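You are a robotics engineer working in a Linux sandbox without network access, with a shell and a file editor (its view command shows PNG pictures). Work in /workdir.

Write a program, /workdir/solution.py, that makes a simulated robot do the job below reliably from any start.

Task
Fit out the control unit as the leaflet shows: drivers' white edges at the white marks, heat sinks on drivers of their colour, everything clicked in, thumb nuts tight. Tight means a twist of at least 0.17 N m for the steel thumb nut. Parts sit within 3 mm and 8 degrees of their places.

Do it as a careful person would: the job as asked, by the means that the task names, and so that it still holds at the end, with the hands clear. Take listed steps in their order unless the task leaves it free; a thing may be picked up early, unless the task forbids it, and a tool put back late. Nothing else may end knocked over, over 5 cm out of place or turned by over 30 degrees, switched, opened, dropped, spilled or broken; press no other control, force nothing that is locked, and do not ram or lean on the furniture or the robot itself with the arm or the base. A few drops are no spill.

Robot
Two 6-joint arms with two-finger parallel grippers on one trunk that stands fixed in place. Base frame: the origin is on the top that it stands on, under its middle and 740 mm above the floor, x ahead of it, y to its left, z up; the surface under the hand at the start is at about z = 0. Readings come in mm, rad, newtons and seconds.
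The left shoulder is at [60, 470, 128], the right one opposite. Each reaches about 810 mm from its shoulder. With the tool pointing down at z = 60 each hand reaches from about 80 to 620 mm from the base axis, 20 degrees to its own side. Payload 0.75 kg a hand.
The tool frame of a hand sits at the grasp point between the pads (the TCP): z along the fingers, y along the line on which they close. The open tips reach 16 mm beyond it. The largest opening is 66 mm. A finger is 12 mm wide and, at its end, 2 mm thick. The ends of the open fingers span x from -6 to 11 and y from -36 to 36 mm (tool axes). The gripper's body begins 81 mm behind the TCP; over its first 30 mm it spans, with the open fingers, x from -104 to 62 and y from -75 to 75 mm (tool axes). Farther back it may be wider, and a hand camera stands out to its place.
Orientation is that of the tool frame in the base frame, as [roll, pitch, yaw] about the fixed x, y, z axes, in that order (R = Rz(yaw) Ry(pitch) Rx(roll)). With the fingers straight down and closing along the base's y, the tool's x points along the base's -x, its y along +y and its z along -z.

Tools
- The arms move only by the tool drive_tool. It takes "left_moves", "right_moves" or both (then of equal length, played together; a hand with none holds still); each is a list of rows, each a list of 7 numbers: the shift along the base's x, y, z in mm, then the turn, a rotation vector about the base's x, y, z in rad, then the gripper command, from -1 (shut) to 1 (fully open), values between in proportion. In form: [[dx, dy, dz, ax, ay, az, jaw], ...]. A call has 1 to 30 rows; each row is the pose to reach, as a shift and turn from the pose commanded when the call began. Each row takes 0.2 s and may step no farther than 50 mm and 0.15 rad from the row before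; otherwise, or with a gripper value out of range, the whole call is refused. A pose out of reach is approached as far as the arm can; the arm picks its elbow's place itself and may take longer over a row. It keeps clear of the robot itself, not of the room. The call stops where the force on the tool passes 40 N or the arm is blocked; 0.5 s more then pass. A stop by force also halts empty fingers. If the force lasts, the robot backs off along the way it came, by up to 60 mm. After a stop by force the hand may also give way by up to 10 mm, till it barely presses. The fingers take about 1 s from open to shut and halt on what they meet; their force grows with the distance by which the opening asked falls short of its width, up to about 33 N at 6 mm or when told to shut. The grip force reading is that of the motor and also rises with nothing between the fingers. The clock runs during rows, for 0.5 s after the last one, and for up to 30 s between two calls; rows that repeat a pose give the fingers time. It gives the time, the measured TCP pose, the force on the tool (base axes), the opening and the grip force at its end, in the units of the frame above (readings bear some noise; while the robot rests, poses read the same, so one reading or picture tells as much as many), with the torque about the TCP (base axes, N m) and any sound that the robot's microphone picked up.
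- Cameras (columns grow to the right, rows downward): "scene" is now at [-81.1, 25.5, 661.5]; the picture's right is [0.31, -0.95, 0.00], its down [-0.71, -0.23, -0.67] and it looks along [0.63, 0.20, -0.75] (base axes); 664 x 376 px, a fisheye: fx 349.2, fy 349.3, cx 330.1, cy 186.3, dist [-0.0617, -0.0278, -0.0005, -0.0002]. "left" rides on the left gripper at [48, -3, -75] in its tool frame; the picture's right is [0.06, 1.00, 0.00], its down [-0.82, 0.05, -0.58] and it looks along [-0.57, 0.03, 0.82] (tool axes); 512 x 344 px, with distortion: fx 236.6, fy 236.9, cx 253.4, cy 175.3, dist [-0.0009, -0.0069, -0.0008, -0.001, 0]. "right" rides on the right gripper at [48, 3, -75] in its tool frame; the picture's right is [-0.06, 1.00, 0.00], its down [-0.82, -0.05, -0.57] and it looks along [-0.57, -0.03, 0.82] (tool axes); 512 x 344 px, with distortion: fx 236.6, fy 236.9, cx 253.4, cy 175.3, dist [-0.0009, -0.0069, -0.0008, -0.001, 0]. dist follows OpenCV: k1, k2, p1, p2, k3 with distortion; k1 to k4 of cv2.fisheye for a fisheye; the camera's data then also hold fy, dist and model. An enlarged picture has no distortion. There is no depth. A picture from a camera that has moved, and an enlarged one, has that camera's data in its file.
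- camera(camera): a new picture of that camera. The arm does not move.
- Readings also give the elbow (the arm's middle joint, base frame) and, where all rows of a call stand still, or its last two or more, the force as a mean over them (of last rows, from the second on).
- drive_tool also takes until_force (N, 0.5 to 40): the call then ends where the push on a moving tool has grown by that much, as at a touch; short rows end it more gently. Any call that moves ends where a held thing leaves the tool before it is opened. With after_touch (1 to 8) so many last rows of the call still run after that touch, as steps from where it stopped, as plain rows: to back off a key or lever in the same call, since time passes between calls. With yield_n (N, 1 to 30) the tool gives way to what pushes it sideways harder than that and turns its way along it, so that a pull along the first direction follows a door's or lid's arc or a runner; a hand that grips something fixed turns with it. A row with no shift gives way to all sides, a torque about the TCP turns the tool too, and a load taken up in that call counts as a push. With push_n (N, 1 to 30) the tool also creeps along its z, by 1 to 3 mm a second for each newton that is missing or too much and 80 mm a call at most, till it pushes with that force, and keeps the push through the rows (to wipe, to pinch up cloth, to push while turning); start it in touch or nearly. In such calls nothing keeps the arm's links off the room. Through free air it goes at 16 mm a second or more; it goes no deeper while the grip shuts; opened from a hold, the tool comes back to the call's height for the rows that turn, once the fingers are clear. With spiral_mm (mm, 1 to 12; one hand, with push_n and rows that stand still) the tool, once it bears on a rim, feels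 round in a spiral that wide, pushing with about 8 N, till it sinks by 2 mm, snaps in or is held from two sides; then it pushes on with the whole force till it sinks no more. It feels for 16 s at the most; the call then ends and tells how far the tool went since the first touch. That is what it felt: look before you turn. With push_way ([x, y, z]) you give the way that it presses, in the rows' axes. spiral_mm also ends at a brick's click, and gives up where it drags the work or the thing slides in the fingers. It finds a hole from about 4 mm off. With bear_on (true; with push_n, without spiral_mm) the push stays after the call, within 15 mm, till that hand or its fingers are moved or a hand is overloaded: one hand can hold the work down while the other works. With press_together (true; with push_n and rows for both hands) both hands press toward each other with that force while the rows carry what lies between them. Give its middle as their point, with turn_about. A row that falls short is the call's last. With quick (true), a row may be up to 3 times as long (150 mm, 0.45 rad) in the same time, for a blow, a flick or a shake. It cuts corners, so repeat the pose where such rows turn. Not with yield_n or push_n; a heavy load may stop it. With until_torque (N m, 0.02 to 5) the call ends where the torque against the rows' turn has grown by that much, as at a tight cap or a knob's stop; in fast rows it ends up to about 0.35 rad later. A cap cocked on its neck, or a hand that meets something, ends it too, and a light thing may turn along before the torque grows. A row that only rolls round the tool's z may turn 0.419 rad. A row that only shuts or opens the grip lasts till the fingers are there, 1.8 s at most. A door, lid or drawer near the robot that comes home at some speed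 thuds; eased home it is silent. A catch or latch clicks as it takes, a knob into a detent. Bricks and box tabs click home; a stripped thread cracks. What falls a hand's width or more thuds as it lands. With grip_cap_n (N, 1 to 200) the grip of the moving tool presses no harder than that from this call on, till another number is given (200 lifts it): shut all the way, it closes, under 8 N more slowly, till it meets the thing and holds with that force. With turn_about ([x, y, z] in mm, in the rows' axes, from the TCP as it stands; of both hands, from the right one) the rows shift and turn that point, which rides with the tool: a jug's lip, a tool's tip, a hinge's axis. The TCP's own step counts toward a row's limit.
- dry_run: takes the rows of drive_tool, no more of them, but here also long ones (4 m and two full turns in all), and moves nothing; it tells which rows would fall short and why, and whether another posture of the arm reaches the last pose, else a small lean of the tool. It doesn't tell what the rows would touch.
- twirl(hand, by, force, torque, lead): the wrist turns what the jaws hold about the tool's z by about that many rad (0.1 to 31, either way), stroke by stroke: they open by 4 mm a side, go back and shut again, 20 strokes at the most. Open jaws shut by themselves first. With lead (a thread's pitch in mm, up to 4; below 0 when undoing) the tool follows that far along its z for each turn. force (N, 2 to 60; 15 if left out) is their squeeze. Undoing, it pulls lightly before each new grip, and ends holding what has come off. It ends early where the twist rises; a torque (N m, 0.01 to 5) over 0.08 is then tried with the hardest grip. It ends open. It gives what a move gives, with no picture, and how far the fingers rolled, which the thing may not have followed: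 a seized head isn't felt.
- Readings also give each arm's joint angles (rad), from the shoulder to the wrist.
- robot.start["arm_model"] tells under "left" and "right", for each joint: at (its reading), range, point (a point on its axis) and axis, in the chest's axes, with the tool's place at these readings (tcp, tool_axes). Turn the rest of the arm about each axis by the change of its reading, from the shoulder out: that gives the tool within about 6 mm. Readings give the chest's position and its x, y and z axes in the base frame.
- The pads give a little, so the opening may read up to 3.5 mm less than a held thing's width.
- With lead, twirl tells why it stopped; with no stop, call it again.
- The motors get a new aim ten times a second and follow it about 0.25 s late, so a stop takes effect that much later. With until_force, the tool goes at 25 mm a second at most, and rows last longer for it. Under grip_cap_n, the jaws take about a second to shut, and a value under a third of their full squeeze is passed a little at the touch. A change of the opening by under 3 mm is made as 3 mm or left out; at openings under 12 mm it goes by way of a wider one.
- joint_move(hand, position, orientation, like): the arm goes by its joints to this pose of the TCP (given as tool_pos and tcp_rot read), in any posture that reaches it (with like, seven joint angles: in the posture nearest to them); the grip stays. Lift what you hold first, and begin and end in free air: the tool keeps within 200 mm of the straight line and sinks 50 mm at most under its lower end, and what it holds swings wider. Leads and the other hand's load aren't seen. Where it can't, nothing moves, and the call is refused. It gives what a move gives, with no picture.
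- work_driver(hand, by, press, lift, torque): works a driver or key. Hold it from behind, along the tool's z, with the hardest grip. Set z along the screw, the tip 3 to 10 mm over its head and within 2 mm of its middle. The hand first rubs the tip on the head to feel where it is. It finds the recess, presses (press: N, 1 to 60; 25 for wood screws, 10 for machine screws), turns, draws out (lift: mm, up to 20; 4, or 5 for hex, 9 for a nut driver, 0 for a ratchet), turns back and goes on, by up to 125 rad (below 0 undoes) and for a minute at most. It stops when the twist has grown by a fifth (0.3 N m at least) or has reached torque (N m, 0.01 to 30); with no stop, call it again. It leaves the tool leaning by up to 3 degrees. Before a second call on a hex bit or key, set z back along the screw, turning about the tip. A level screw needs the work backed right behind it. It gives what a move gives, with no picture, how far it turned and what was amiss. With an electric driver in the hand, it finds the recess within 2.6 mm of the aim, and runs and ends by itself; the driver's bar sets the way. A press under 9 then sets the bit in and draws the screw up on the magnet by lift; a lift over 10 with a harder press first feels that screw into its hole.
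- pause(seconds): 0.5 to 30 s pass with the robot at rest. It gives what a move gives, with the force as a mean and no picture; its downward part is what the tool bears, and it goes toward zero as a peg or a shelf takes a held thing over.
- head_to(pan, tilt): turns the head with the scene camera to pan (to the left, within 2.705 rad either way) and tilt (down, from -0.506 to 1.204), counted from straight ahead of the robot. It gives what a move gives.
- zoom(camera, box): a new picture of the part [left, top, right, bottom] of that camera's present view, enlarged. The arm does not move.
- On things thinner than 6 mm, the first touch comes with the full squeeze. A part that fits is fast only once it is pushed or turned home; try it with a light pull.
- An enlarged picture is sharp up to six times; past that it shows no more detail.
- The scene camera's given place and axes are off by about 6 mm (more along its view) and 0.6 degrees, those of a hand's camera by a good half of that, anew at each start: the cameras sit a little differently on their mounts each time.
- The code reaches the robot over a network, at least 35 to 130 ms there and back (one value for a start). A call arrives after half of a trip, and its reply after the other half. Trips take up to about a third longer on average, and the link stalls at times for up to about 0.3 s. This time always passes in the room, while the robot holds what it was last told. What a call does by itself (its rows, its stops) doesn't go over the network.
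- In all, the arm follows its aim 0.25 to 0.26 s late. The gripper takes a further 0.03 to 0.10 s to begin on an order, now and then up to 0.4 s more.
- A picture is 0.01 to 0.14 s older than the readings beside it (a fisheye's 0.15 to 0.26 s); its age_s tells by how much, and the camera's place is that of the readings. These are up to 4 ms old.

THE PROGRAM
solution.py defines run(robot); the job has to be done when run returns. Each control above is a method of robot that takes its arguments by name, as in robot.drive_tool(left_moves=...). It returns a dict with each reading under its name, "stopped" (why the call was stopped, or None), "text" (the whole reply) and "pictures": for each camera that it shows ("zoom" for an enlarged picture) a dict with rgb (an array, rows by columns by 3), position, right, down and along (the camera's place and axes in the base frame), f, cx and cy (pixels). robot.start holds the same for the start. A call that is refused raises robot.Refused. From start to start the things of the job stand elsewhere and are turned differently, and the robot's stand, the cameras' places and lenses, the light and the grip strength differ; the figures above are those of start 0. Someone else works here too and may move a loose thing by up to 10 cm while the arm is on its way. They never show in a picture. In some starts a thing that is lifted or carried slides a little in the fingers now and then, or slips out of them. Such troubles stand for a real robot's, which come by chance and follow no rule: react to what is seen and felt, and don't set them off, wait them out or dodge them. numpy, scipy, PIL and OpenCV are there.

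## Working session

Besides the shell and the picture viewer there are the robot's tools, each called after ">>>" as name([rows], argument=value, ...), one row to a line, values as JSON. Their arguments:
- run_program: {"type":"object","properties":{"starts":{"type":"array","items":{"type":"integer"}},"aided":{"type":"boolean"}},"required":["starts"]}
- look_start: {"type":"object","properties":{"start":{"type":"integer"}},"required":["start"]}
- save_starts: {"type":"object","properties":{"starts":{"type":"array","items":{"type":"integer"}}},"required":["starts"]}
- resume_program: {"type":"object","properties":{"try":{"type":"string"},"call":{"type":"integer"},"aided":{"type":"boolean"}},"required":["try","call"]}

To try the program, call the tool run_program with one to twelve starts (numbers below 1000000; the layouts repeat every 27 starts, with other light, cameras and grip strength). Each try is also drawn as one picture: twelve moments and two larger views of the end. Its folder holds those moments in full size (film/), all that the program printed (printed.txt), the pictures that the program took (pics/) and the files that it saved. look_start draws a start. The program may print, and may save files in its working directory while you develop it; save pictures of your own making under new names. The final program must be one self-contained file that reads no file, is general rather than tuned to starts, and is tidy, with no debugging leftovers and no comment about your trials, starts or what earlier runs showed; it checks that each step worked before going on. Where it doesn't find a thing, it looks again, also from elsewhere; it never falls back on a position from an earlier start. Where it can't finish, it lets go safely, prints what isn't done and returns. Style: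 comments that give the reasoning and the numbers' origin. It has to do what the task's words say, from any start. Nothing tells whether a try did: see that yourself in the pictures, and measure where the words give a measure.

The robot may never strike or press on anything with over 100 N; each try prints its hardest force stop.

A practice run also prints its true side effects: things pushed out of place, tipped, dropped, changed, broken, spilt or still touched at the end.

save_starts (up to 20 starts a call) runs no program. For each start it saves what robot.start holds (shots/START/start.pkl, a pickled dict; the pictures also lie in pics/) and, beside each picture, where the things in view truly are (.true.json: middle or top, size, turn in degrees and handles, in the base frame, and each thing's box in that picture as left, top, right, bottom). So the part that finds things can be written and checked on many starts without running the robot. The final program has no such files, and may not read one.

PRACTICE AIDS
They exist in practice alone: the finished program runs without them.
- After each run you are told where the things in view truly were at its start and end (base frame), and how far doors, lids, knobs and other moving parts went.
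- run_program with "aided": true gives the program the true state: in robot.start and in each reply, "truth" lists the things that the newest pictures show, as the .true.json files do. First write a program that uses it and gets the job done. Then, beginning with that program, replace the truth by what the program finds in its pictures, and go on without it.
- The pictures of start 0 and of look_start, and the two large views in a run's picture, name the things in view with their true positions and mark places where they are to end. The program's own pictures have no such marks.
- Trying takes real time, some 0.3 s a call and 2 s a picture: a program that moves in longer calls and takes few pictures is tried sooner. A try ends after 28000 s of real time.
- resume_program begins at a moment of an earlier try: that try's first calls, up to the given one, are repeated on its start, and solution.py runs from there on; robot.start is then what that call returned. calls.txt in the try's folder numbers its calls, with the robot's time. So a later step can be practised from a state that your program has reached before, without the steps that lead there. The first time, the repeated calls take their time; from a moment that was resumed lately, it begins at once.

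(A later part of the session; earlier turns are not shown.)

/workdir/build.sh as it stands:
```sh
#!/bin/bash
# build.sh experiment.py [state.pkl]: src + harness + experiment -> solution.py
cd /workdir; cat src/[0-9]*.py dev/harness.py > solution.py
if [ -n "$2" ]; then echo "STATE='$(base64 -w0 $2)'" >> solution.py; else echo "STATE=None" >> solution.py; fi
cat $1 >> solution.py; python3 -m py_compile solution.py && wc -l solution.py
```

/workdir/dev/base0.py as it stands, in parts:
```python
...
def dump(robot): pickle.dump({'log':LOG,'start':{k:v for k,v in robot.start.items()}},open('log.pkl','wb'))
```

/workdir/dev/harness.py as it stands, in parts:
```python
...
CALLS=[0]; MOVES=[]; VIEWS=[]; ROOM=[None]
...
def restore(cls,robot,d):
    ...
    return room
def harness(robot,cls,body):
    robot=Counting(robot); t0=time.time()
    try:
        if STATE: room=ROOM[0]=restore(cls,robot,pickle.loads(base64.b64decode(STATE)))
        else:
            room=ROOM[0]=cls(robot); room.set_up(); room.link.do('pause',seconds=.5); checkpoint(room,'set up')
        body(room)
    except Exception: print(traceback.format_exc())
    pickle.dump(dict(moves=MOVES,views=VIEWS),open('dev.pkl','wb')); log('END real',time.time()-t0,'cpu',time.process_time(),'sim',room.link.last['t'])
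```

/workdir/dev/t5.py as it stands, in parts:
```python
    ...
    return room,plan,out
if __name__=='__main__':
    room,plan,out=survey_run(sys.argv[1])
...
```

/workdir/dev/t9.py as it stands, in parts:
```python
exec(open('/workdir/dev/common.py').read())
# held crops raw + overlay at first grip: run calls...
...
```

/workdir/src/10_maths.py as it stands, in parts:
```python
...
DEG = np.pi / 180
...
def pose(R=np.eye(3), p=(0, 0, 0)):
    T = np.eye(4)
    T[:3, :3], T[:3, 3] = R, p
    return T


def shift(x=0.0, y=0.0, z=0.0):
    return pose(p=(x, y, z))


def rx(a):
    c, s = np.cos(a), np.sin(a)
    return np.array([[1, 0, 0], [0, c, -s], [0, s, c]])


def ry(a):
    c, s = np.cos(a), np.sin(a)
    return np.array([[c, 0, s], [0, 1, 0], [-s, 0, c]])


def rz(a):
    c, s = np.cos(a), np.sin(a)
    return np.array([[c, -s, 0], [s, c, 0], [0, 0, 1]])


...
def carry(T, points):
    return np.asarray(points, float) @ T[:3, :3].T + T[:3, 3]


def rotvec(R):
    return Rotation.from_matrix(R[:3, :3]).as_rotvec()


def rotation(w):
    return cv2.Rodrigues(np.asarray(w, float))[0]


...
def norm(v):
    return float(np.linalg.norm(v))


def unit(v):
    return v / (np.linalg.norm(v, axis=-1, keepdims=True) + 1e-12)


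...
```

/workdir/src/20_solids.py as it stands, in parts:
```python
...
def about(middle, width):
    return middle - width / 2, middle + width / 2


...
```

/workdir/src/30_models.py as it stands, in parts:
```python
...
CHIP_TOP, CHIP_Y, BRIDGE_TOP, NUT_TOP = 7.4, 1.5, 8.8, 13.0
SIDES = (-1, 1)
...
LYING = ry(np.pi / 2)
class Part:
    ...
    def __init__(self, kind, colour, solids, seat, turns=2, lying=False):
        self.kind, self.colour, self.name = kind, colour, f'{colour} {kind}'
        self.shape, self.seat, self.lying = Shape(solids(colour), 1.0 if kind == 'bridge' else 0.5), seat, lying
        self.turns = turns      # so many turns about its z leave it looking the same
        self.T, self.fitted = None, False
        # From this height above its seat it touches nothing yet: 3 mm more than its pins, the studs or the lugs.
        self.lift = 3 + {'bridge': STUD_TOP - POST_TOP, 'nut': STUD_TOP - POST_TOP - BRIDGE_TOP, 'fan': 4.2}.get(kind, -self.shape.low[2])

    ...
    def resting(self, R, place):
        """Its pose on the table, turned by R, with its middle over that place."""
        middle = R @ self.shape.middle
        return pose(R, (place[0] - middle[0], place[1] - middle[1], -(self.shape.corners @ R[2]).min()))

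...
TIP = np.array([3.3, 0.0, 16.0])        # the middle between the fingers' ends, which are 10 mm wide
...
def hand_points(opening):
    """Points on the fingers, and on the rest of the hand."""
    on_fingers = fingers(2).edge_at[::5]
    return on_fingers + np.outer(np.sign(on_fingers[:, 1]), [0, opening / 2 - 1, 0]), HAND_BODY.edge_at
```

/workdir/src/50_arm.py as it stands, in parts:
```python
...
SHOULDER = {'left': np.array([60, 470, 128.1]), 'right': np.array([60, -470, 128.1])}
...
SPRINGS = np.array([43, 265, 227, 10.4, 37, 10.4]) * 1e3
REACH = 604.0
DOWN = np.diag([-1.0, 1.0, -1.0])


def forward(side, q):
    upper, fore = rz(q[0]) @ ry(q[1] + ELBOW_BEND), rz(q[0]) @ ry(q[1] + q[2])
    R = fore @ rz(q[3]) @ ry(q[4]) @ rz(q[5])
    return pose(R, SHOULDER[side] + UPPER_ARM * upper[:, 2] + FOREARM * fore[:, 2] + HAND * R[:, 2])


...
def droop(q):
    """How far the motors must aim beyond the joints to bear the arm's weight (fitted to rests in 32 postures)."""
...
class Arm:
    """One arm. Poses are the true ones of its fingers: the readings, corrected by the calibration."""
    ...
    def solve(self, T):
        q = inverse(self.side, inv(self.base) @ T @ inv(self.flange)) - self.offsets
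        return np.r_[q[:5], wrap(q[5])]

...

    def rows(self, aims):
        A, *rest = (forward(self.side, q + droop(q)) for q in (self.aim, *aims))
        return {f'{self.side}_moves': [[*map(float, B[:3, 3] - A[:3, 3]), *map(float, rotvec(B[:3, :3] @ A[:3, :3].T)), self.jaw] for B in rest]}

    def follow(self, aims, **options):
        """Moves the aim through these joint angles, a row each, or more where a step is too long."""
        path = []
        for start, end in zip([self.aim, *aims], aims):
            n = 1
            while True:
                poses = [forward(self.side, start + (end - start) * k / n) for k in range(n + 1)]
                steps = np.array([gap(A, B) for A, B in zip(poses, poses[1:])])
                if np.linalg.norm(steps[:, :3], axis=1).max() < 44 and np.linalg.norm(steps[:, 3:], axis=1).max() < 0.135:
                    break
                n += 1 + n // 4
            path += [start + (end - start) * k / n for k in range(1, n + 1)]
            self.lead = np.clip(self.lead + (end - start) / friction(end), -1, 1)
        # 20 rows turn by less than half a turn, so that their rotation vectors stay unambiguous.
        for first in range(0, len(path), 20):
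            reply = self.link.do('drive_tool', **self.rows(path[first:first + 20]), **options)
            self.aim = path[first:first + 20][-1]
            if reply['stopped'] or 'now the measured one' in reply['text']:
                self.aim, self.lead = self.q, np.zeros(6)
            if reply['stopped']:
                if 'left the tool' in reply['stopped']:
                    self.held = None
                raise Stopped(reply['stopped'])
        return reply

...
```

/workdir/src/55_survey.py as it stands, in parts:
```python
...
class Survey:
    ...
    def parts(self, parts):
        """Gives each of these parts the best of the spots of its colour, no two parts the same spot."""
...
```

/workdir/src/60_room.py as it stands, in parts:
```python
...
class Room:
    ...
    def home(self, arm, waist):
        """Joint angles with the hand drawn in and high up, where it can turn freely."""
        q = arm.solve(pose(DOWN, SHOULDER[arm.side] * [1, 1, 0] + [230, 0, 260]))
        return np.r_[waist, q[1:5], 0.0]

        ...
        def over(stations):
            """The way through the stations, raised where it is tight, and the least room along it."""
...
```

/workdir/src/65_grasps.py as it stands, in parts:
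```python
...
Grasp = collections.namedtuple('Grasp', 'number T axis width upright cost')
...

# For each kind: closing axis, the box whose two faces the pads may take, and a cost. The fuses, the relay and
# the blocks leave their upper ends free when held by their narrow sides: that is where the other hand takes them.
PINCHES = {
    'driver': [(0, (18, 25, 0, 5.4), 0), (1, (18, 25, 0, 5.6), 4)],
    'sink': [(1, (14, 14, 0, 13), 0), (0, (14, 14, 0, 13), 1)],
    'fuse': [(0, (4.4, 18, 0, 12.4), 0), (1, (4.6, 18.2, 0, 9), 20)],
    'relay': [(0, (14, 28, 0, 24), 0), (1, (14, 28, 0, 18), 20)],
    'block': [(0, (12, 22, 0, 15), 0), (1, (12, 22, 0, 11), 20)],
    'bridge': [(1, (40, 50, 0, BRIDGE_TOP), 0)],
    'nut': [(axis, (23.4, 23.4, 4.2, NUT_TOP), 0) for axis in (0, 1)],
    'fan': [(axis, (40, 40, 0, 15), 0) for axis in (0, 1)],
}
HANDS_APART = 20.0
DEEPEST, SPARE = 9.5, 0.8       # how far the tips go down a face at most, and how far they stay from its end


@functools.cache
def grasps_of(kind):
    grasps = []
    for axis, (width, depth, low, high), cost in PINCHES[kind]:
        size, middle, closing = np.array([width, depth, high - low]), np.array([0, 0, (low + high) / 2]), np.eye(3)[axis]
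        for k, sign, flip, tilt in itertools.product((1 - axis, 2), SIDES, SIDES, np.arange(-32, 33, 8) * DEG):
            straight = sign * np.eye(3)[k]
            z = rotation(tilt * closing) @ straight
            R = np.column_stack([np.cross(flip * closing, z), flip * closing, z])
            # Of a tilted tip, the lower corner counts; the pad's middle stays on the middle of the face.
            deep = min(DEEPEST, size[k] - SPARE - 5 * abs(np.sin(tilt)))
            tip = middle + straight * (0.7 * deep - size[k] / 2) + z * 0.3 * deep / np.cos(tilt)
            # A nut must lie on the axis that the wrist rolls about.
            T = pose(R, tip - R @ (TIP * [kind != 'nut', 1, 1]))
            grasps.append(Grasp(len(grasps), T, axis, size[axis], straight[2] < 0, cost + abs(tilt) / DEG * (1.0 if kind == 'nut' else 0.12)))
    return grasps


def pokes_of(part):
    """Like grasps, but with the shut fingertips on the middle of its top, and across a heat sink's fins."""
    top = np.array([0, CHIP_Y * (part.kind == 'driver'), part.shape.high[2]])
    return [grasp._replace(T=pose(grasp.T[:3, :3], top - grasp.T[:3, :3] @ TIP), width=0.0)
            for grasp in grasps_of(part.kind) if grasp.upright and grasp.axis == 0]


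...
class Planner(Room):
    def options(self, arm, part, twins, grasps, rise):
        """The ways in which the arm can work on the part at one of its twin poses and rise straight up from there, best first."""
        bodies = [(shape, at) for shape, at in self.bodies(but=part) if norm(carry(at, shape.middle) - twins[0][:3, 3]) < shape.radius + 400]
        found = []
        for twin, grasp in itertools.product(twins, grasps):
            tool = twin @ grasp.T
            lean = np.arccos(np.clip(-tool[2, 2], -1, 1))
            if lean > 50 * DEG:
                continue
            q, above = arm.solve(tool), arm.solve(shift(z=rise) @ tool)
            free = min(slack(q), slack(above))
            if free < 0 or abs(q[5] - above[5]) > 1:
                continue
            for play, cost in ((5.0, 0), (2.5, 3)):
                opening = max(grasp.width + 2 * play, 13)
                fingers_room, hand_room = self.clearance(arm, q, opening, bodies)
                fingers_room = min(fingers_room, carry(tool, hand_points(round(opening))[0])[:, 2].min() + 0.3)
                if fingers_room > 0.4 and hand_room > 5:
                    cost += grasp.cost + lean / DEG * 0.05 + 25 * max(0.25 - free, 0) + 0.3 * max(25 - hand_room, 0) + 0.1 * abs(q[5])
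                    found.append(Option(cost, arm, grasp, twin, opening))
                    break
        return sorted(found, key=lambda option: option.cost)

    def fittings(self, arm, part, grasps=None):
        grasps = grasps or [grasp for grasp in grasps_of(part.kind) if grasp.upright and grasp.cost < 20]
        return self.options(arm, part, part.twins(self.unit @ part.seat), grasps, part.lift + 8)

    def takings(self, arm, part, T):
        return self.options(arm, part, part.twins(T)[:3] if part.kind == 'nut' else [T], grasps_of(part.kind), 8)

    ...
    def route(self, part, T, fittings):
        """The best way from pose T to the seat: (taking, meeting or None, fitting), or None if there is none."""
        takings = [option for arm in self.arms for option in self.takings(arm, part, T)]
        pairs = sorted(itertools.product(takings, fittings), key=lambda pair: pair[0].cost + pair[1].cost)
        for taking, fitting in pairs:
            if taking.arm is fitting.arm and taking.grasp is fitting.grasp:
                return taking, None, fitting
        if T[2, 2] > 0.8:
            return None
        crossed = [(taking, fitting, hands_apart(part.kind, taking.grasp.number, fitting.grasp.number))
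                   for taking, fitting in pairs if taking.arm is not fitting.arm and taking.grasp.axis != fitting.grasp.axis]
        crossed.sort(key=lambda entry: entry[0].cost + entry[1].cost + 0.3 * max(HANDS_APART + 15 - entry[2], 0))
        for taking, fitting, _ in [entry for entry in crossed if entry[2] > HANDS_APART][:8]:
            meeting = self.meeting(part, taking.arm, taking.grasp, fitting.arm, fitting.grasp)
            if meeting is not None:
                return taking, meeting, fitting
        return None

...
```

```bash
cd /workdir && cat > dev/an5.py <<'E'
exec(open('dev/common.py').read())
import re
out=pickle.load(open('runs/023_start1/self.pkl','rb')); S=SHOULDER['right']*[1,1,0]
bad=[];ok=[];sh=[]
for T,q,rep in out:
    t=rep['text']
    if 'joint' in t: continue
    m=re.search(r'row (\d+): the arm.*short by ([\d.]+) mm and ([\d.]+)',t)
    (bad if m else ok).append(shift(*-S)@shift(z=1)@T)
    if m: sh.append((float(m.group(2)),float(m.group(3))))
bad=np.array(bad); ok=np.array(ok); sh=np.array(sh); print(np.histogram(sh[:,0],20)[0],np.histogram(sh[:,1],10))
rnd=np.random.default_rng(0)
def dist(Ts,p,h):
    P=Ts[:,:3,:3]@p+Ts[:,:3,3]; return np.sqrt(P[:,0]**2+P[:,1]**2+(P[:,2]-h)**2)
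def model(x,Ts):
    x=x.reshape(-1,5); return np.min([dist(Ts,k[:3]*[1,s,1],k[3])-k[4] for k in x for s in (1,-1)],0)
for n in (1,2,3):
    best=None
    for t in range(30):
        x0=np.array([[*rnd.normal(0,40,2),rnd.uniform(-150,10),rnd.uniform(0,100),0] for _ in range(n)])
        for k in x0: k[4]=np.percentile(dist(ok,k[:3],k[3]),3)
        r=least_squares(lambda x:np.r_[np.maximum(model(x,bad)+.5,0),np.minimum(model(x,ok)-.5,0),(x-x0.ravel())*.003],x0.ravel(),loss='soft_l1',f_scale=2,max_nfev=60)
        if best is None or r.cost<best.cost: best=r
    print(n,best.cost.round(),'bad missed',np.sort(model(best.x,bad))[::-1][:8].round(1),'ok viol',np.sort(model(best.x,ok))[:8].round(1)); print(best.x.reshape(-1,5).round())
for s in range(20):
    th={}
    for c in ['scene','left','right']:
        for t in json.load(open(f'shots/{s}/pics/000_{c}.true.json'))['things']: th[t['name']]=t
    l=[(n[:12],int(r),t['centre'][:2],t['yaw']) for n,t in th.items() for r in [min(np.hypot(*(np.array(t['centre'][:2])-p[:2])) for p in SHOULDER.values())] if r<165]
    if l: print(s,l)
E
python3 dev/an5.py
```

```text
[ 4  8  6  9  3 16  6  2 13  4  5 19  6 18 27 50 49 39 25 16] (array([  0,   0,   0,   0,   0, 325,   0,   0,   0,   0]), array([-0.5, -0.4, -0.3, -0.2, -0.1,  0. ,  0.1,  0.2,  0.3,  0.4,  0.5]))
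1 68.0 bad missed [1.9 1.5 1.4 1.3 1.3 1.2 1.  1. ] ok viol [-1.5 -1.4 -1.3 -1.1 -1.  -1.  -1.  -0.9]
[[   2.   -0.    3. 2381. 2373.]]
2 49.0 bad missed [2.5 2.4 2.3 2.2 1.7 1.6 1.3 1.2] ok viol [-2.6 -2.2 -2.1 -1.  -0.9 -0.7 -0.6 -0.6]
[[   2.    4.   -9.  936.  923.]
 [  -1.   28. -214.  -33.  297.]]
3 62.0 bad missed [3.6 3.6 3.1 3.1 2.9 2.9 2.2 1.9] ok viol [-7.5 -1.9 -1.8 -1.4 -1.3 -1.2 -1.2 -1.1]
[[ -34.  -57.   32.  -68.  117.]
 [  -1.   27. -231.  -43.  320.]
 [  16.   43.  -40.   59.  132.]]
0 [('red motor dr', 156, [123.0, 327.0], -14.0)]
1 [('green motor ', 120, [180.0, 460.0], 167.0), ('purple motor', 127, [97.0, 348.0], 133.0), ('blue heat si', 162, [221.0, 452.0], 165.0), ('green termin', 133, [127.0, -354.0], -167.0)]
2 [('red motor dr', 129, [64.0, 341.0], 102.0), ('green motor ', 138, [182.0, 536.0], 114.0)]
4 [('purple motor', 164, [166.0, 344.0], 41.0)]
5 [('purple motor', 135, [146.0, 365.0], 47.0)]
6 [('purple motor', 150, [197.0, 407.0], -84.0)]
7 [('green termin', 164, [160.0, -340.0], -48.0)]
8 [('purple motor', 139, [194.0, 433.0], 101.0)]
9 [('green motor ', 148, [190.0, 398.0], -17.0)]
11 [('green motor ', 139, [188.0, 415.0], -166.0)]
12 [('green motor ', 135, [195.0, 485.0], -146.0)]
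13 [('green motor ', 130, [92.0, 344.0], -63.0)]
14 [('green termin', 139, [199.0, -475.0], 94.0)]
15 [('green motor ', 136, [169.0, 552.0], 39.0)]
16 [('green motor ', 156, [172.0, 361.0], 148.0)]
17 [('green termin', 153, [126.0, -331.0], -31.0)]
18 [('purple motor', 135, [120.0, 348.0], -127.0)]
```

```bash
cd /workdir && cat > dev/an5.py <<'E'
exec(open('dev/common.py').read())
import re
from scipy.optimize import differential_evolution
out=pickle.load(open('runs/023_start1/self.pkl','rb')); S=SHOULDER['right']*[1,1,0]
bad=[];ok=[];edge=[]
for T,q,rep in out:
    t=rep['text']
    if 'joint' in t: continue
    m=re.search(r'row (\d+): the arm.*short by ([\d.]+) mm and ([\d.]+)',t)
    (bad if m else ok).append(shift(*-S)@shift(z=1)@T)
    if m and m.group(1)=='8': edge.append(shift(*-S)@shift(z=1+float(m.group(2)))@T)
bad,ok,edge=map(np.array,(bad,ok,edge))
F,H=hand_points(33); F=F[::6]; H=H[::4]
def pts(Ts,P): return np.einsum('nij,kj->nki',Ts[:,:3,:3],P)+Ts[:,None,:3,3]
for name,P in (('fingers',F),('all',np.vstack([F,H]))):
  X={k:pts(T,P) for k,T in (('bad',bad),('ok',ok),('edge',edge))}
  for shape in ('box','cyl'):
    def d(x,k):
        p=X[k]
        if shape=='box': e=np.stack([np.abs(p[...,0])-x[0],np.abs(p[...,1])-x[3],p[...,2]-x[1]],-1)
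        else: e=np.stack([np.hypot(p[...,0],p[...,1])-x[0],p[...,2]-x[1]],-1)
        return (np.linalg.norm(np.maximum(e,0),axis=-1)+np.minimum(e.max(-1),0)).min(1)-x[2]
    r=least_squares(lambda x:np.r_[np.maximum(d(x,'bad'),0),np.minimum(d(x,'ok'),0),.3*d(x,'edge')],[100,60,10,100],loss='soft_l1',f_scale=2)
    print(name,shape,r.x.round(),r.cost.round(),'bad',np.sort(d(r.x,'bad'))[::-1][:6].round(),'ok',np.sort(d(r.x,'ok'))[:6].round(),'edge',np.percentile(d(r.x,'edge'),[5,25,50,75,95]).round())
E
python3 dev/an5.py
```

```text
fingers box [181. 151. -66. 174.] 1366.0 bad [24. 19. 16. 16. 15. 13.] ok [-19. -18. -18. -18. -16. -16.] edge [-10.  -4.   0.   5.  12.]
fingers cyl [164. 123. -37. 100.] 649.0 bad [24. 16. 10. 10.  9.  8.] ok [-16. -10.  -9.  -7.  -6.  -6.] edge [-9. -4. -1.  4.  8.]
all box [ 243.  216. -131.  232.] 1059.0 bad [19. 14. 12. 10.  8.  7.] ok [-16. -15. -15. -13. -12. -11.] edge [-9. -3.  2.  7. 13.]
all cyl [ 238.  197. -114.  100.] 593.0 bad [11.  7.  6.  5.  4.  3.] ok [-14. -11. -11. -10.  -8.  -7.] edge [-7. -2.  2.  6. 10.]
```

```bash
cd /workdir && python3 - <<'E'
p='src/50_arm.py'; s=open(p).read()
a=s.index("    def rows(self, aims):"); b=s.index("    def follow(")
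s=s[:a]+'''    def rows(self, aims):
        A, *rest = (forward(self.side, q + droop(q)) for q in (self.aim, *aims))
        rows, turn = [], np.zeros(3)
        for B in rest:
            # Past half a turn the rotation vector goes on growing rather than flipping over.
            w = rotvec(B[:3, :3] @ A[:3, :3].T)
            turn = min(w, w - 2 * np.pi * unit(w), key=lambda v: norm(v - turn))
            rows.append([*map(float, B[:3, 3] - A[:3, 3]), *map(float, turn), self.jaw])
        return {f'{self.side}_moves': rows}

    def allowed(self, T):
        """The robot keeps the hand well away from the arm's own base, and only it knows just how far."""
        inward = SHOULDER[self.side][:2] - carry(T, TIP)[:2]
        if norm(inward) > 215:
            return True
        way = np.linspace(self.aim, self.solve(shift(*-60 * unit(inward), 130) @ T), 9)[1:]
        way = [*way, self.solve(shift(*GUARD_SPARE * unit(inward)) @ T)]
        short = self.link.robot.dry_run(**self.rows(way)).get(f'{self.side} hand would fall short', '')
        return str(len(way)) not in short.split('(')[0]

'''+s[b:]
s=s.replace("REACH = 604.0\n","REACH = 604.0\nGUARD_SPARE = 3.0\n")
open(p,'w').write(s)
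p='src/65_grasps.py'; s=open(p).read()
s=s.replace("np.arange(-32, 33, 8)","np.arange(-48, 49, 8)").replace("lean > 50 * DEG","lean > 60 * DEG")
open(p,'w').write(s)
E
cat > dev/x_self.py <<'E'
def body(room):
    arm=room.arms[1]; out=[]; rnd=np.random.default_rng(1)
    arm.follow([room.home(arm,0.5)]*3); room.racks={}
    for p in room.parts: p.T=None
    real=room.link.robot._r
    class Spy:
        def dry_run(s,**k):
            r=real.dry_run(**k); s.text=r['text']; return r
    room.link.robot=spy=Spy()
    for k in (0,12):
        part=room.parts[k]
        for r in (118,126,134,145):
            line=[]
            for yaw in np.arange(0,91,15)*DEG:
                az=rnd.uniform(-.6,1.6); place=SHOULDER['right']+rz(az)@[r,0,0]
                T=part.resting(rz(az+yaw)@(LYING if part.lying else np.eye(3)),place)
                room.fixed=[]
                opts=room.takings(arm,part,T); good=[]
                for o in opts:
                    tool=o.T@o.grasp.T
                    if tool[:3,2]@unit(place-SHOULDER['right'])>0.1: continue
                    for w in (o.opening,66):
                        arm.jaw=w/33-1; ok=arm.allowed(tool); q=arm.solve(shift(*GUARD_SPARE*unit((SHOULDER['right']-carry(tool,TIP))[:2]))@tool)
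                        out.append((forward('right',q+droop(q)),w,ok,spy.text))
                        if ok and w<66: good.append(o)
                line.append(f'{len(good)}/{len(opts)}:{min([int(np.arccos(-(o.T@o.grasp.T)[2,2])/DEG+.5) for o in good],default=-1)}')
            print(part.kind,r,line)
    pickle.dump(out,open('self.pkl','wb'))
def run(robot): harness(robot,Job,body)
E
./build.sh dev/x_self.py runs/020_start1/state_80.pkl
```

```text
1863 solution.py
```

>>> resume_program(try="020_start1", call=80)

```text
start 1: the program ran to its end; ended at 291 s after 2366 calls; force stops 0; side effects: none; picture: runs/024_start1/film.png
truly, at the start (base frame, mm): control unit middle [314.0, 46.0, 47.0], turned -174.0 degrees; fan bridge middle [384.0, 280.0, 7.0], turned -92.0 degrees; red motor driver middle [166.0, 261.0, 7.0], turned -22.0 degrees; green motor driver middle [180.0, 460.0, 7.0], turned 167.0 degrees; blue motor driver middle [147.0, 182.0, 7.0], turned -118.0 degrees; purple motor driver middle [97.0, 348.0, 7.0], turned 133.0 degrees; red heat sink middle [297.0, 353.0, 7.0], turned 80.0 degrees; green heat sink middle [240.0, 157.0, 7.0], turned -134.0 degrees; blue heat sink middle [221.0, 452.0, 7.0], turned 165.0 degrees; purple heat sink middle [308.0, 150.0, 7.0], turned -20.0 degrees; red blade fuse middle [366.0, -286.0, 3.0], turned 149.0 degrees; blue blade fuse middle [340.0, -93.0, 3.0], turned -143.0 degrees; yellow blade fuse middle [186.0, -63.0, 3.0], turned -167.0 degrees; relay middle [217.0, -302.0, 15.0], turned -95.0 degrees; green terminal block middle [127.0, -354.0, 6.0], turned -167.0 degrees; orange terminal block middle [152.0, -196.0, 6.0], turned 56.0 degrees
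truly, at the end (base frame, mm): control unit middle [314.0, 46.0, 47.0], turned -174.0 degrees; fan bridge middle [384.0, 280.0, 7.0], turned -92.0 degrees; red motor driver middle [166.0, 261.0, 7.0], turned -22.0 degrees; green motor driver middle [180.0, 460.0, 7.0], turned 167.0 degrees; blue motor driver middle [147.0, 182.0, 7.0], turned -118.0 degrees; purple motor driver middle [97.0, 348.0, 7.0], turned 133.0 degrees; red heat sink middle [297.0, 353.0, 7.0], turned 80.0 degrees; green heat sink middle [240.0, 157.0, 7.0], turned -134.0 degrees; blue heat sink middle [221.0, 452.0, 7.0], turned 165.0 degrees; purple heat sink middle [308.0, 150.0, 7.0], turned -20.0 degrees; red blade fuse middle [366.0, -286.0, 3.0], turned 149.0 degrees; yellow blade fuse middle [186.0, -63.0, 3.0], turned -167.0 degrees; relay middle [217.0, -302.0, 15.0], turned -95.0 degrees; green terminal block middle [127.0, -354.0, 6.0], turned -167.0 degrees; orange terminal block middle [152.0, -196.0, 6.0], turned 56.0 degrees; steel thumb nut middle [391.0, -172.0, 7.0], turned 92.0 degrees
driver 118 ['4/35:16', '1/38:40', '2/40:32', '0/39:-1', '0/40:-1', '4/37:16', '4/35:16']
driver 126 ['5/36:8', '4/39:16', '2/41:32', '1/40:40', '5/40:16', '4/39:16', '5/36:8']
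driver 134 ['6/36:0', '4/39:16', '5/41:16', '6/50:32', '5/41:24', '5/39:8', '6/36:0']
driver 145 ['6/36:0', '6/39:0', '10/44:24', '10/43:24', '14/43:8', '7/39:0', '6/36:0']
block 118 ['4/7:16', '1/10:40', '0/13:-1', '0/14:-1', '0/26:-1', '0/27:-1', '0/28:-1']
block 126 ['5/7:8', '4/9:16', '2/13:32', '0/18:-1', '0/26:-1', '0/28:-1', '0/28:-1']
block 134 ['6/8:0', '5/10:8', '4/14:24', '1/24:40', '0/26:-1', '0/28:-1', '0/28:-1']
block 145 ['6/8:0', '7/11:0', '8/16:8', '6/19:16', '8/27:24', '5/28:40', '0/28:-1']
[82] END real 246.7 cpu 7.75 sim 152.6
```

```bash
cd /workdir && cat > dev/an6.py <<'E'
exec(open('dev/common.py').read())
import re
S=SHOULDER['right']*[1,1,0]
o2=pickle.load(open('runs/024_start1/self.pkl','rb'))
print('opening matters',sum(a[2]!=b[2] for a,b in zip(o2[::2],o2[1::2])),len(o2)//2)
bad=[];ok=[]
for T,w,good,t in o2[::2]:
    if good: ok.append(shift(*-S)@T)
    elif re.search(r'short: row 9 \(row 9: the arm would meet',t): bad.append(shift(*-S)@T)
for T,q,rep in pickle.load(open('runs/023_start1/self.pkl','rb')):
    t=rep['text']
    if 'joint' in t: continue
    (bad if 'body' in t else ok).append(shift(*-S)@shift(z=1)@T)
bad,ok=map(np.array,(bad,ok)); print(len(bad),len(ok))
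rnd=np.random.default_rng(0)
def model(x,Ts):
    R,h=100,x[0]; out=[]
    for k in x[1:].reshape(-1,4):
        for s in (1,-1):
            P=Ts[:,:3,:3]@(k[:3]*[1,s,1])+Ts[:,:3,3]
            out.append(np.hypot(np.hypot(P[:,0],P[:,1])-x_R,np.maximum(P[:,2]-h,0))-k[3])
    return np.min(out,0)
for x_R in (0,60,100):
  for n in (1,2,3):
    best=None
    for t in range(12):
        x0=np.r_[rnd.uniform(20,80),np.ravel([[rnd.normal(0,20),rnd.uniform(0,70),rnd.uniform(-100,10),0] for _ in range(n)])]
        for j in range(n): x0[4+4*j]=np.percentile(model(np.r_[x0[0],x0[1+4*j:4+4*j],0],ok),3)
        r=least_squares(lambda x:np.r_[np.maximum(model(x,bad)+.5,0),np.minimum(model(x,ok)-.5,0),(x-x0)*.003],x0,loss='soft_l1',f_scale=2,max_nfev=40)
        if best is None or r.cost<best.cost: best=r
    print(x_R,n,best.cost.round(),'bad',np.sort(model(best.x,bad))[::-1][:4].round(1),'ok',np.sort(model(best.x,ok))[:4].round(1),best.x.round())
E
python3 dev/an6.py
```

```text
opening matters 0 1182
1298 410
0 1 457.0 bad [13.9  8.9  7.1  6.2] ok [-13.3  -9.9  -9.3  -7.8] [-89.  -2.  23. -55. 222.]
0 2 333.0 bad [10.   8.   7.9  6.8] ok [-7.9 -7.5 -7.  -6.6] [   9.    1.   33.  -33.  147.   -1.   21. -150.  219.]
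0 3 300.0 bad [7.5 6.4 5.1 4.8] ok [-9.7 -7.9 -6.7 -6.1] [ -53.    1.   27. -116.  240.   -8.   34.  -14.  157.   22.   47.   -4.  140.]
60 1 455.0 bad [13.8  8.8  6.6  6.3] ok [-13.6 -10.   -9.3  -7.8] [-26.  -1.  23. -56. 137.]
60 2 332.0 bad [9.  8.3 7.  6.5] ok [-8.3 -8.  -6.8 -6.3] [  25.   -0.   29. -160.  173.    1.   32.  -36.   87.]
60 3 274.0 bad [8.2 5.9 5.2 4.6] ok [-7.6 -6.8 -6.8 -6.5] [  18.   -1.  -24. -163.  182.   -3.   30.  -33.   88.   27.   52.  -18.   58.]
100 1 451.0 bad [13.3  8.8  6.4  6. ] ok [-14.1 -10.2  -9.3  -7.6] [ 17.  -1.  22. -59.  81.]
100 2 341.0 bad [11.8  8.8  7.1  7. ] ok [-7.5 -6.7 -6.7 -6.7] [ 101.    2.   34.  -30.   37.   -1.   22. -150.   84.]
100 3 320.0 bad [11.4  7.   6.2  5.6] ok [-8.8 -7.8 -7.4 -7.2] [  27.   -6.   28.  -49.   63.   15.   44.  -23.   33.   40.    4. -100.   87.]
```

```bash
cd /workdir && python3 - <<'E'
p='src/50_arm.py'; s=open(p).read()
s=s.replace("GUARD_SPARE = 3.0\n","")
a=s.index("    def allowed(self, T):"); b=s.index("    def follow(")
s=s[:a]+'''    def allowed(self, T, spare):
        """The robot keeps the hand well away from the arm's own base, and only it knows just how far."""
        inward = SHOULDER[self.side][:2] - carry(T, TIP)[:2]
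        if norm(inward) > 215:
            return True
        way = np.linspace(self.aim, self.solve(shift(*-60 * unit(inward), 130) @ T), 9)[1:]
        way = [*way, self.solve(shift(*spare * unit(inward)) @ T)]
        short = self.link.robot.dry_run(**self.rows(way)).get(f'{self.side} hand would fall short', '')
        return str(len(way)) not in short.split('(')[0]

'''+s[b:]
open(p,'w').write(s)
p='src/65_grasps.py'; s=open(p).read()
a=s.index("# For each kind: closing axis"); b=s.index("def pokes_of")
s=s[:a]+'''# For each kind: closing axis, the box whose two faces the pads may take, and a cost. The fuses, the relay and
# the blocks leave their upper ends free when held by their narrow sides: that is where the other hand takes them.
# Grasps that cost CARRY_ONLY or more are not for fitting, those of ASIDE_ONLY only for laying a part elsewhere.
CARRY_ONLY, ASIDE_ONLY = 20, 40
PINCHES = {
    'driver': [(0, (18, 25, 0, 5.4), 0), (1, (18, 25, 0, 5.6), 4), (2, (18, 25, -5.8, CHIP_TOP), ASIDE_ONLY)],
    'sink': [(1, (14, 14, 0, 13), 0), (0, (14, 14, 0, 13), 1), (2, (14, 14, 0, 13), CARRY_ONLY)],
    'fuse': [(0, (4.4, 18, 0, 12.4), 0), (1, (4.6, 18.2, 0, 9), CARRY_ONLY), (2, (4.6, 18, -6.6, 12.4), ASIDE_ONLY)],
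    'relay': [(0, (14, 28, 0, 24), 0), (1, (14, 28, 0, 18), CARRY_ONLY), (2, (14, 28, -5.8, 24), ASIDE_ONLY)],
    'block': [(0, (12, 22, 0, 15), 0), (1, (12, 22, 0, 11), CARRY_ONLY), (2, (12, 22, -7.8, 15), ASIDE_ONLY)],
    'bridge': [(1, (40, 50, 0, BRIDGE_TOP), 0)],
    'nut': [(axis, (23.4, 23.4, 4.2, NUT_TOP), 0) for axis in (0, 1)] + [(2, (23.4, 23.4, 0, NUT_TOP), CARRY_ONLY)],
    'fan': [(axis, (40, 40, 0, 15), 0) for axis in (0, 1)] + [(2, (40, 40, 0, 15), CARRY_ONLY)],
}
HANDS_APART = 20.0
DEEPEST, SPARE = 9.5, 0.8       # how far the tips go down a face at most, and how far they stay from its end


@functools.cache
def grasps_of(kind):
    """The hand may tilt about the line between its pads. If it comes askew, the pads turn the part as they shut."""
    grasps = []
    for axis, (width, depth, low, high), cost in PINCHES[kind]:
        size, middle = np.array([width, depth, high - low]), np.array([0, 0, (low + high) / 2])
        for k, sign, flip, tilt, skew in itertools.product(np.delete(range(3), axis), SIDES, SIDES, np.arange(-48, 49, 8) * DEG, (0, -0.35, 0.35)):
            straight = sign * np.eye(3)[k]
            closing = rotation(skew * straight)[:, axis]
            z = rotation(tilt * closing) @ straight
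            R = np.column_stack([np.cross(flip * closing, z), flip * closing, z])
            # Of a tilted tip, the lower corner counts; the pad's middle stays on the middle of the face.
            deep = min(DEEPEST, size[k] - SPARE - 5 * abs(np.sin(tilt)))
            tip = middle + straight * (0.7 * deep - size[k] / 2) + z * 0.3 * deep / np.cos(tilt)
            # A nut must lie on the axis that the wrist rolls about.
            T = pose(R, tip - R @ (TIP * [kind != 'nut', 1, 1]))
            awkward = abs(tilt) / DEG * (0.4 if kind == 'nut' else 0.12) + max(abs(tilt) / DEG - 32, 0) * 0.3
            grasps.append(Grasp(len(grasps), T, axis, size[axis] + 20 * abs(skew), straight[2] < 0,
                                (ASIDE_ONLY + 10 if skew else cost) + awkward))
    return grasps


'''+s[b:]
s=s.replace("if grasp.upright and grasp.axis == 0]","if grasp.upright and grasp.axis == 0 and grasp.cost < CARRY_ONLY]")
s=s.replace("grasp.cost < 20]","grasp.cost < CARRY_ONLY]")
s=s.replace('''                if fingers_room > 0.4 and hand_room > 5:
                    cost += grasp.cost''','''                if fingers_room > 0.4 and hand_room > 5 and arm.allowed(tool, 3):
                    cost += 6 * (not arm.allowed(tool, 11)) + 4 * part.failures[arm.side, grasp.number]
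                    cost += grasp.cost''')
s=s.replace('''    def takings(self, arm, part, T):
        return self.options(arm, part, part.twins(T)[:3] if part.kind == 'nut' else [T], grasps_of(part.kind), 8)''','''    def takings(self, part, T, limit=ASIDE_ONLY):
        twins, grasps = part.twins(T)[:3] if part.kind == 'nut' else [T], [grasp for grasp in grasps_of(part.kind) if grasp.cost < limit]
        return sorted((option for arm in self.arms for option in self.options(arm, part, twins, grasps, 8)), key=lambda option: option.cost)''')
s=s.replace("takings = [option for arm in self.arms for option in self.takings(arm, part, T)]","takings = self.takings(part, T)")
open(p,'w').write(s)
p='src/30_models.py'; s=open(p).read()
s=s.replace("        self.T, self.fitted = None, False\n","        self.T, self.fitted = None, False\n        self.failures = collections.Counter()       # by arm and grasp\n")
open(p,'w').write(s)
E
cat > dev/t10.py <<'E'
exec(open('/workdir/dev/common.py').read())
src=open('/workdir/dev/harness.py').read(); exec(src[src.index('SH='):src.index('def harness')]); CALLS=[0]
class FakeLink:
    def __init__(s,r): s.angles={k:np.array([0,-.5,1.8,0,1.5,0.]) for k in SHOULDER}; s.last={'left_gripper_width':30,'right_gripper_width':30}
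Link=FakeLink; Arm.allowed=lambda s,T,spare:True
def offline(path): return restore(Job,None,pickle.load(open(path,'rb')))
if __name__=='__main__':
    room=offline('runs/020_start1/state_80.pkl')
    for k in (0,4,8,11,12,14,15,17):
        part=room.parts[k]; t=time.time(); fit_=[o for a in room.arms for o in room.fittings(a,part)]; line=f'{part.kind} {len(fit_)} {time.time()-t:.1f}s:'
        for name,R in (('up',np.eye(3)),('x',ry(np.pi/2)),('y',rx(np.pi/2)),('down',rx(np.pi))):
            t=time.time(); res=[room.route(part,part.resting(rz(yaw)@R,(130,y)),fit_) for yaw in (0,.8,1.6,2.4) for y in (-20,)]
            line+=f' {name} '+''.join('-' if r is None else 'd' if r[1] is None else 'h' for r in res)+f' {(time.time()-t)/4:.1f}s'
        print(line,flush=True)
E
python3 dev/t10.py
```

```text
driver 52 0.2s: up dddd 0.3s x hhhh 0.3s y ddhh 0.2s down hhhh 0.4s
sink 104 0.3s: up dddd 0.3s x hhhh 0.4s y dhhh 0.4s down hhhh 0.4s
fuse 50 0.2s: up dddd 0.3s x hhhh 0.3s y ---- 0.1s down hhhh 0.4s
relay 64 0.2s: up dddd 0.3s x hhhh 0.3s y dd-- 0.1s down hhhh 0.4s
block 68 0.2s: up dddd 0.2s x hhhh 0.3s y d--- 0.1s down hhhh 0.4s
bridge 68 0.1s: up dddd 0.1s x ddd- 0.1s y ---- 0.0s down ---- 0.1s
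nut 396 0.6s: up dddd 0.8s x hhhh 0.8s y dhhh 0.8s down hhhh 0.9s
fan 264 0.4s: up dddd 0.3s x hhhh 0.5s y ddhh 0.4s down hhhh 0.4s
```

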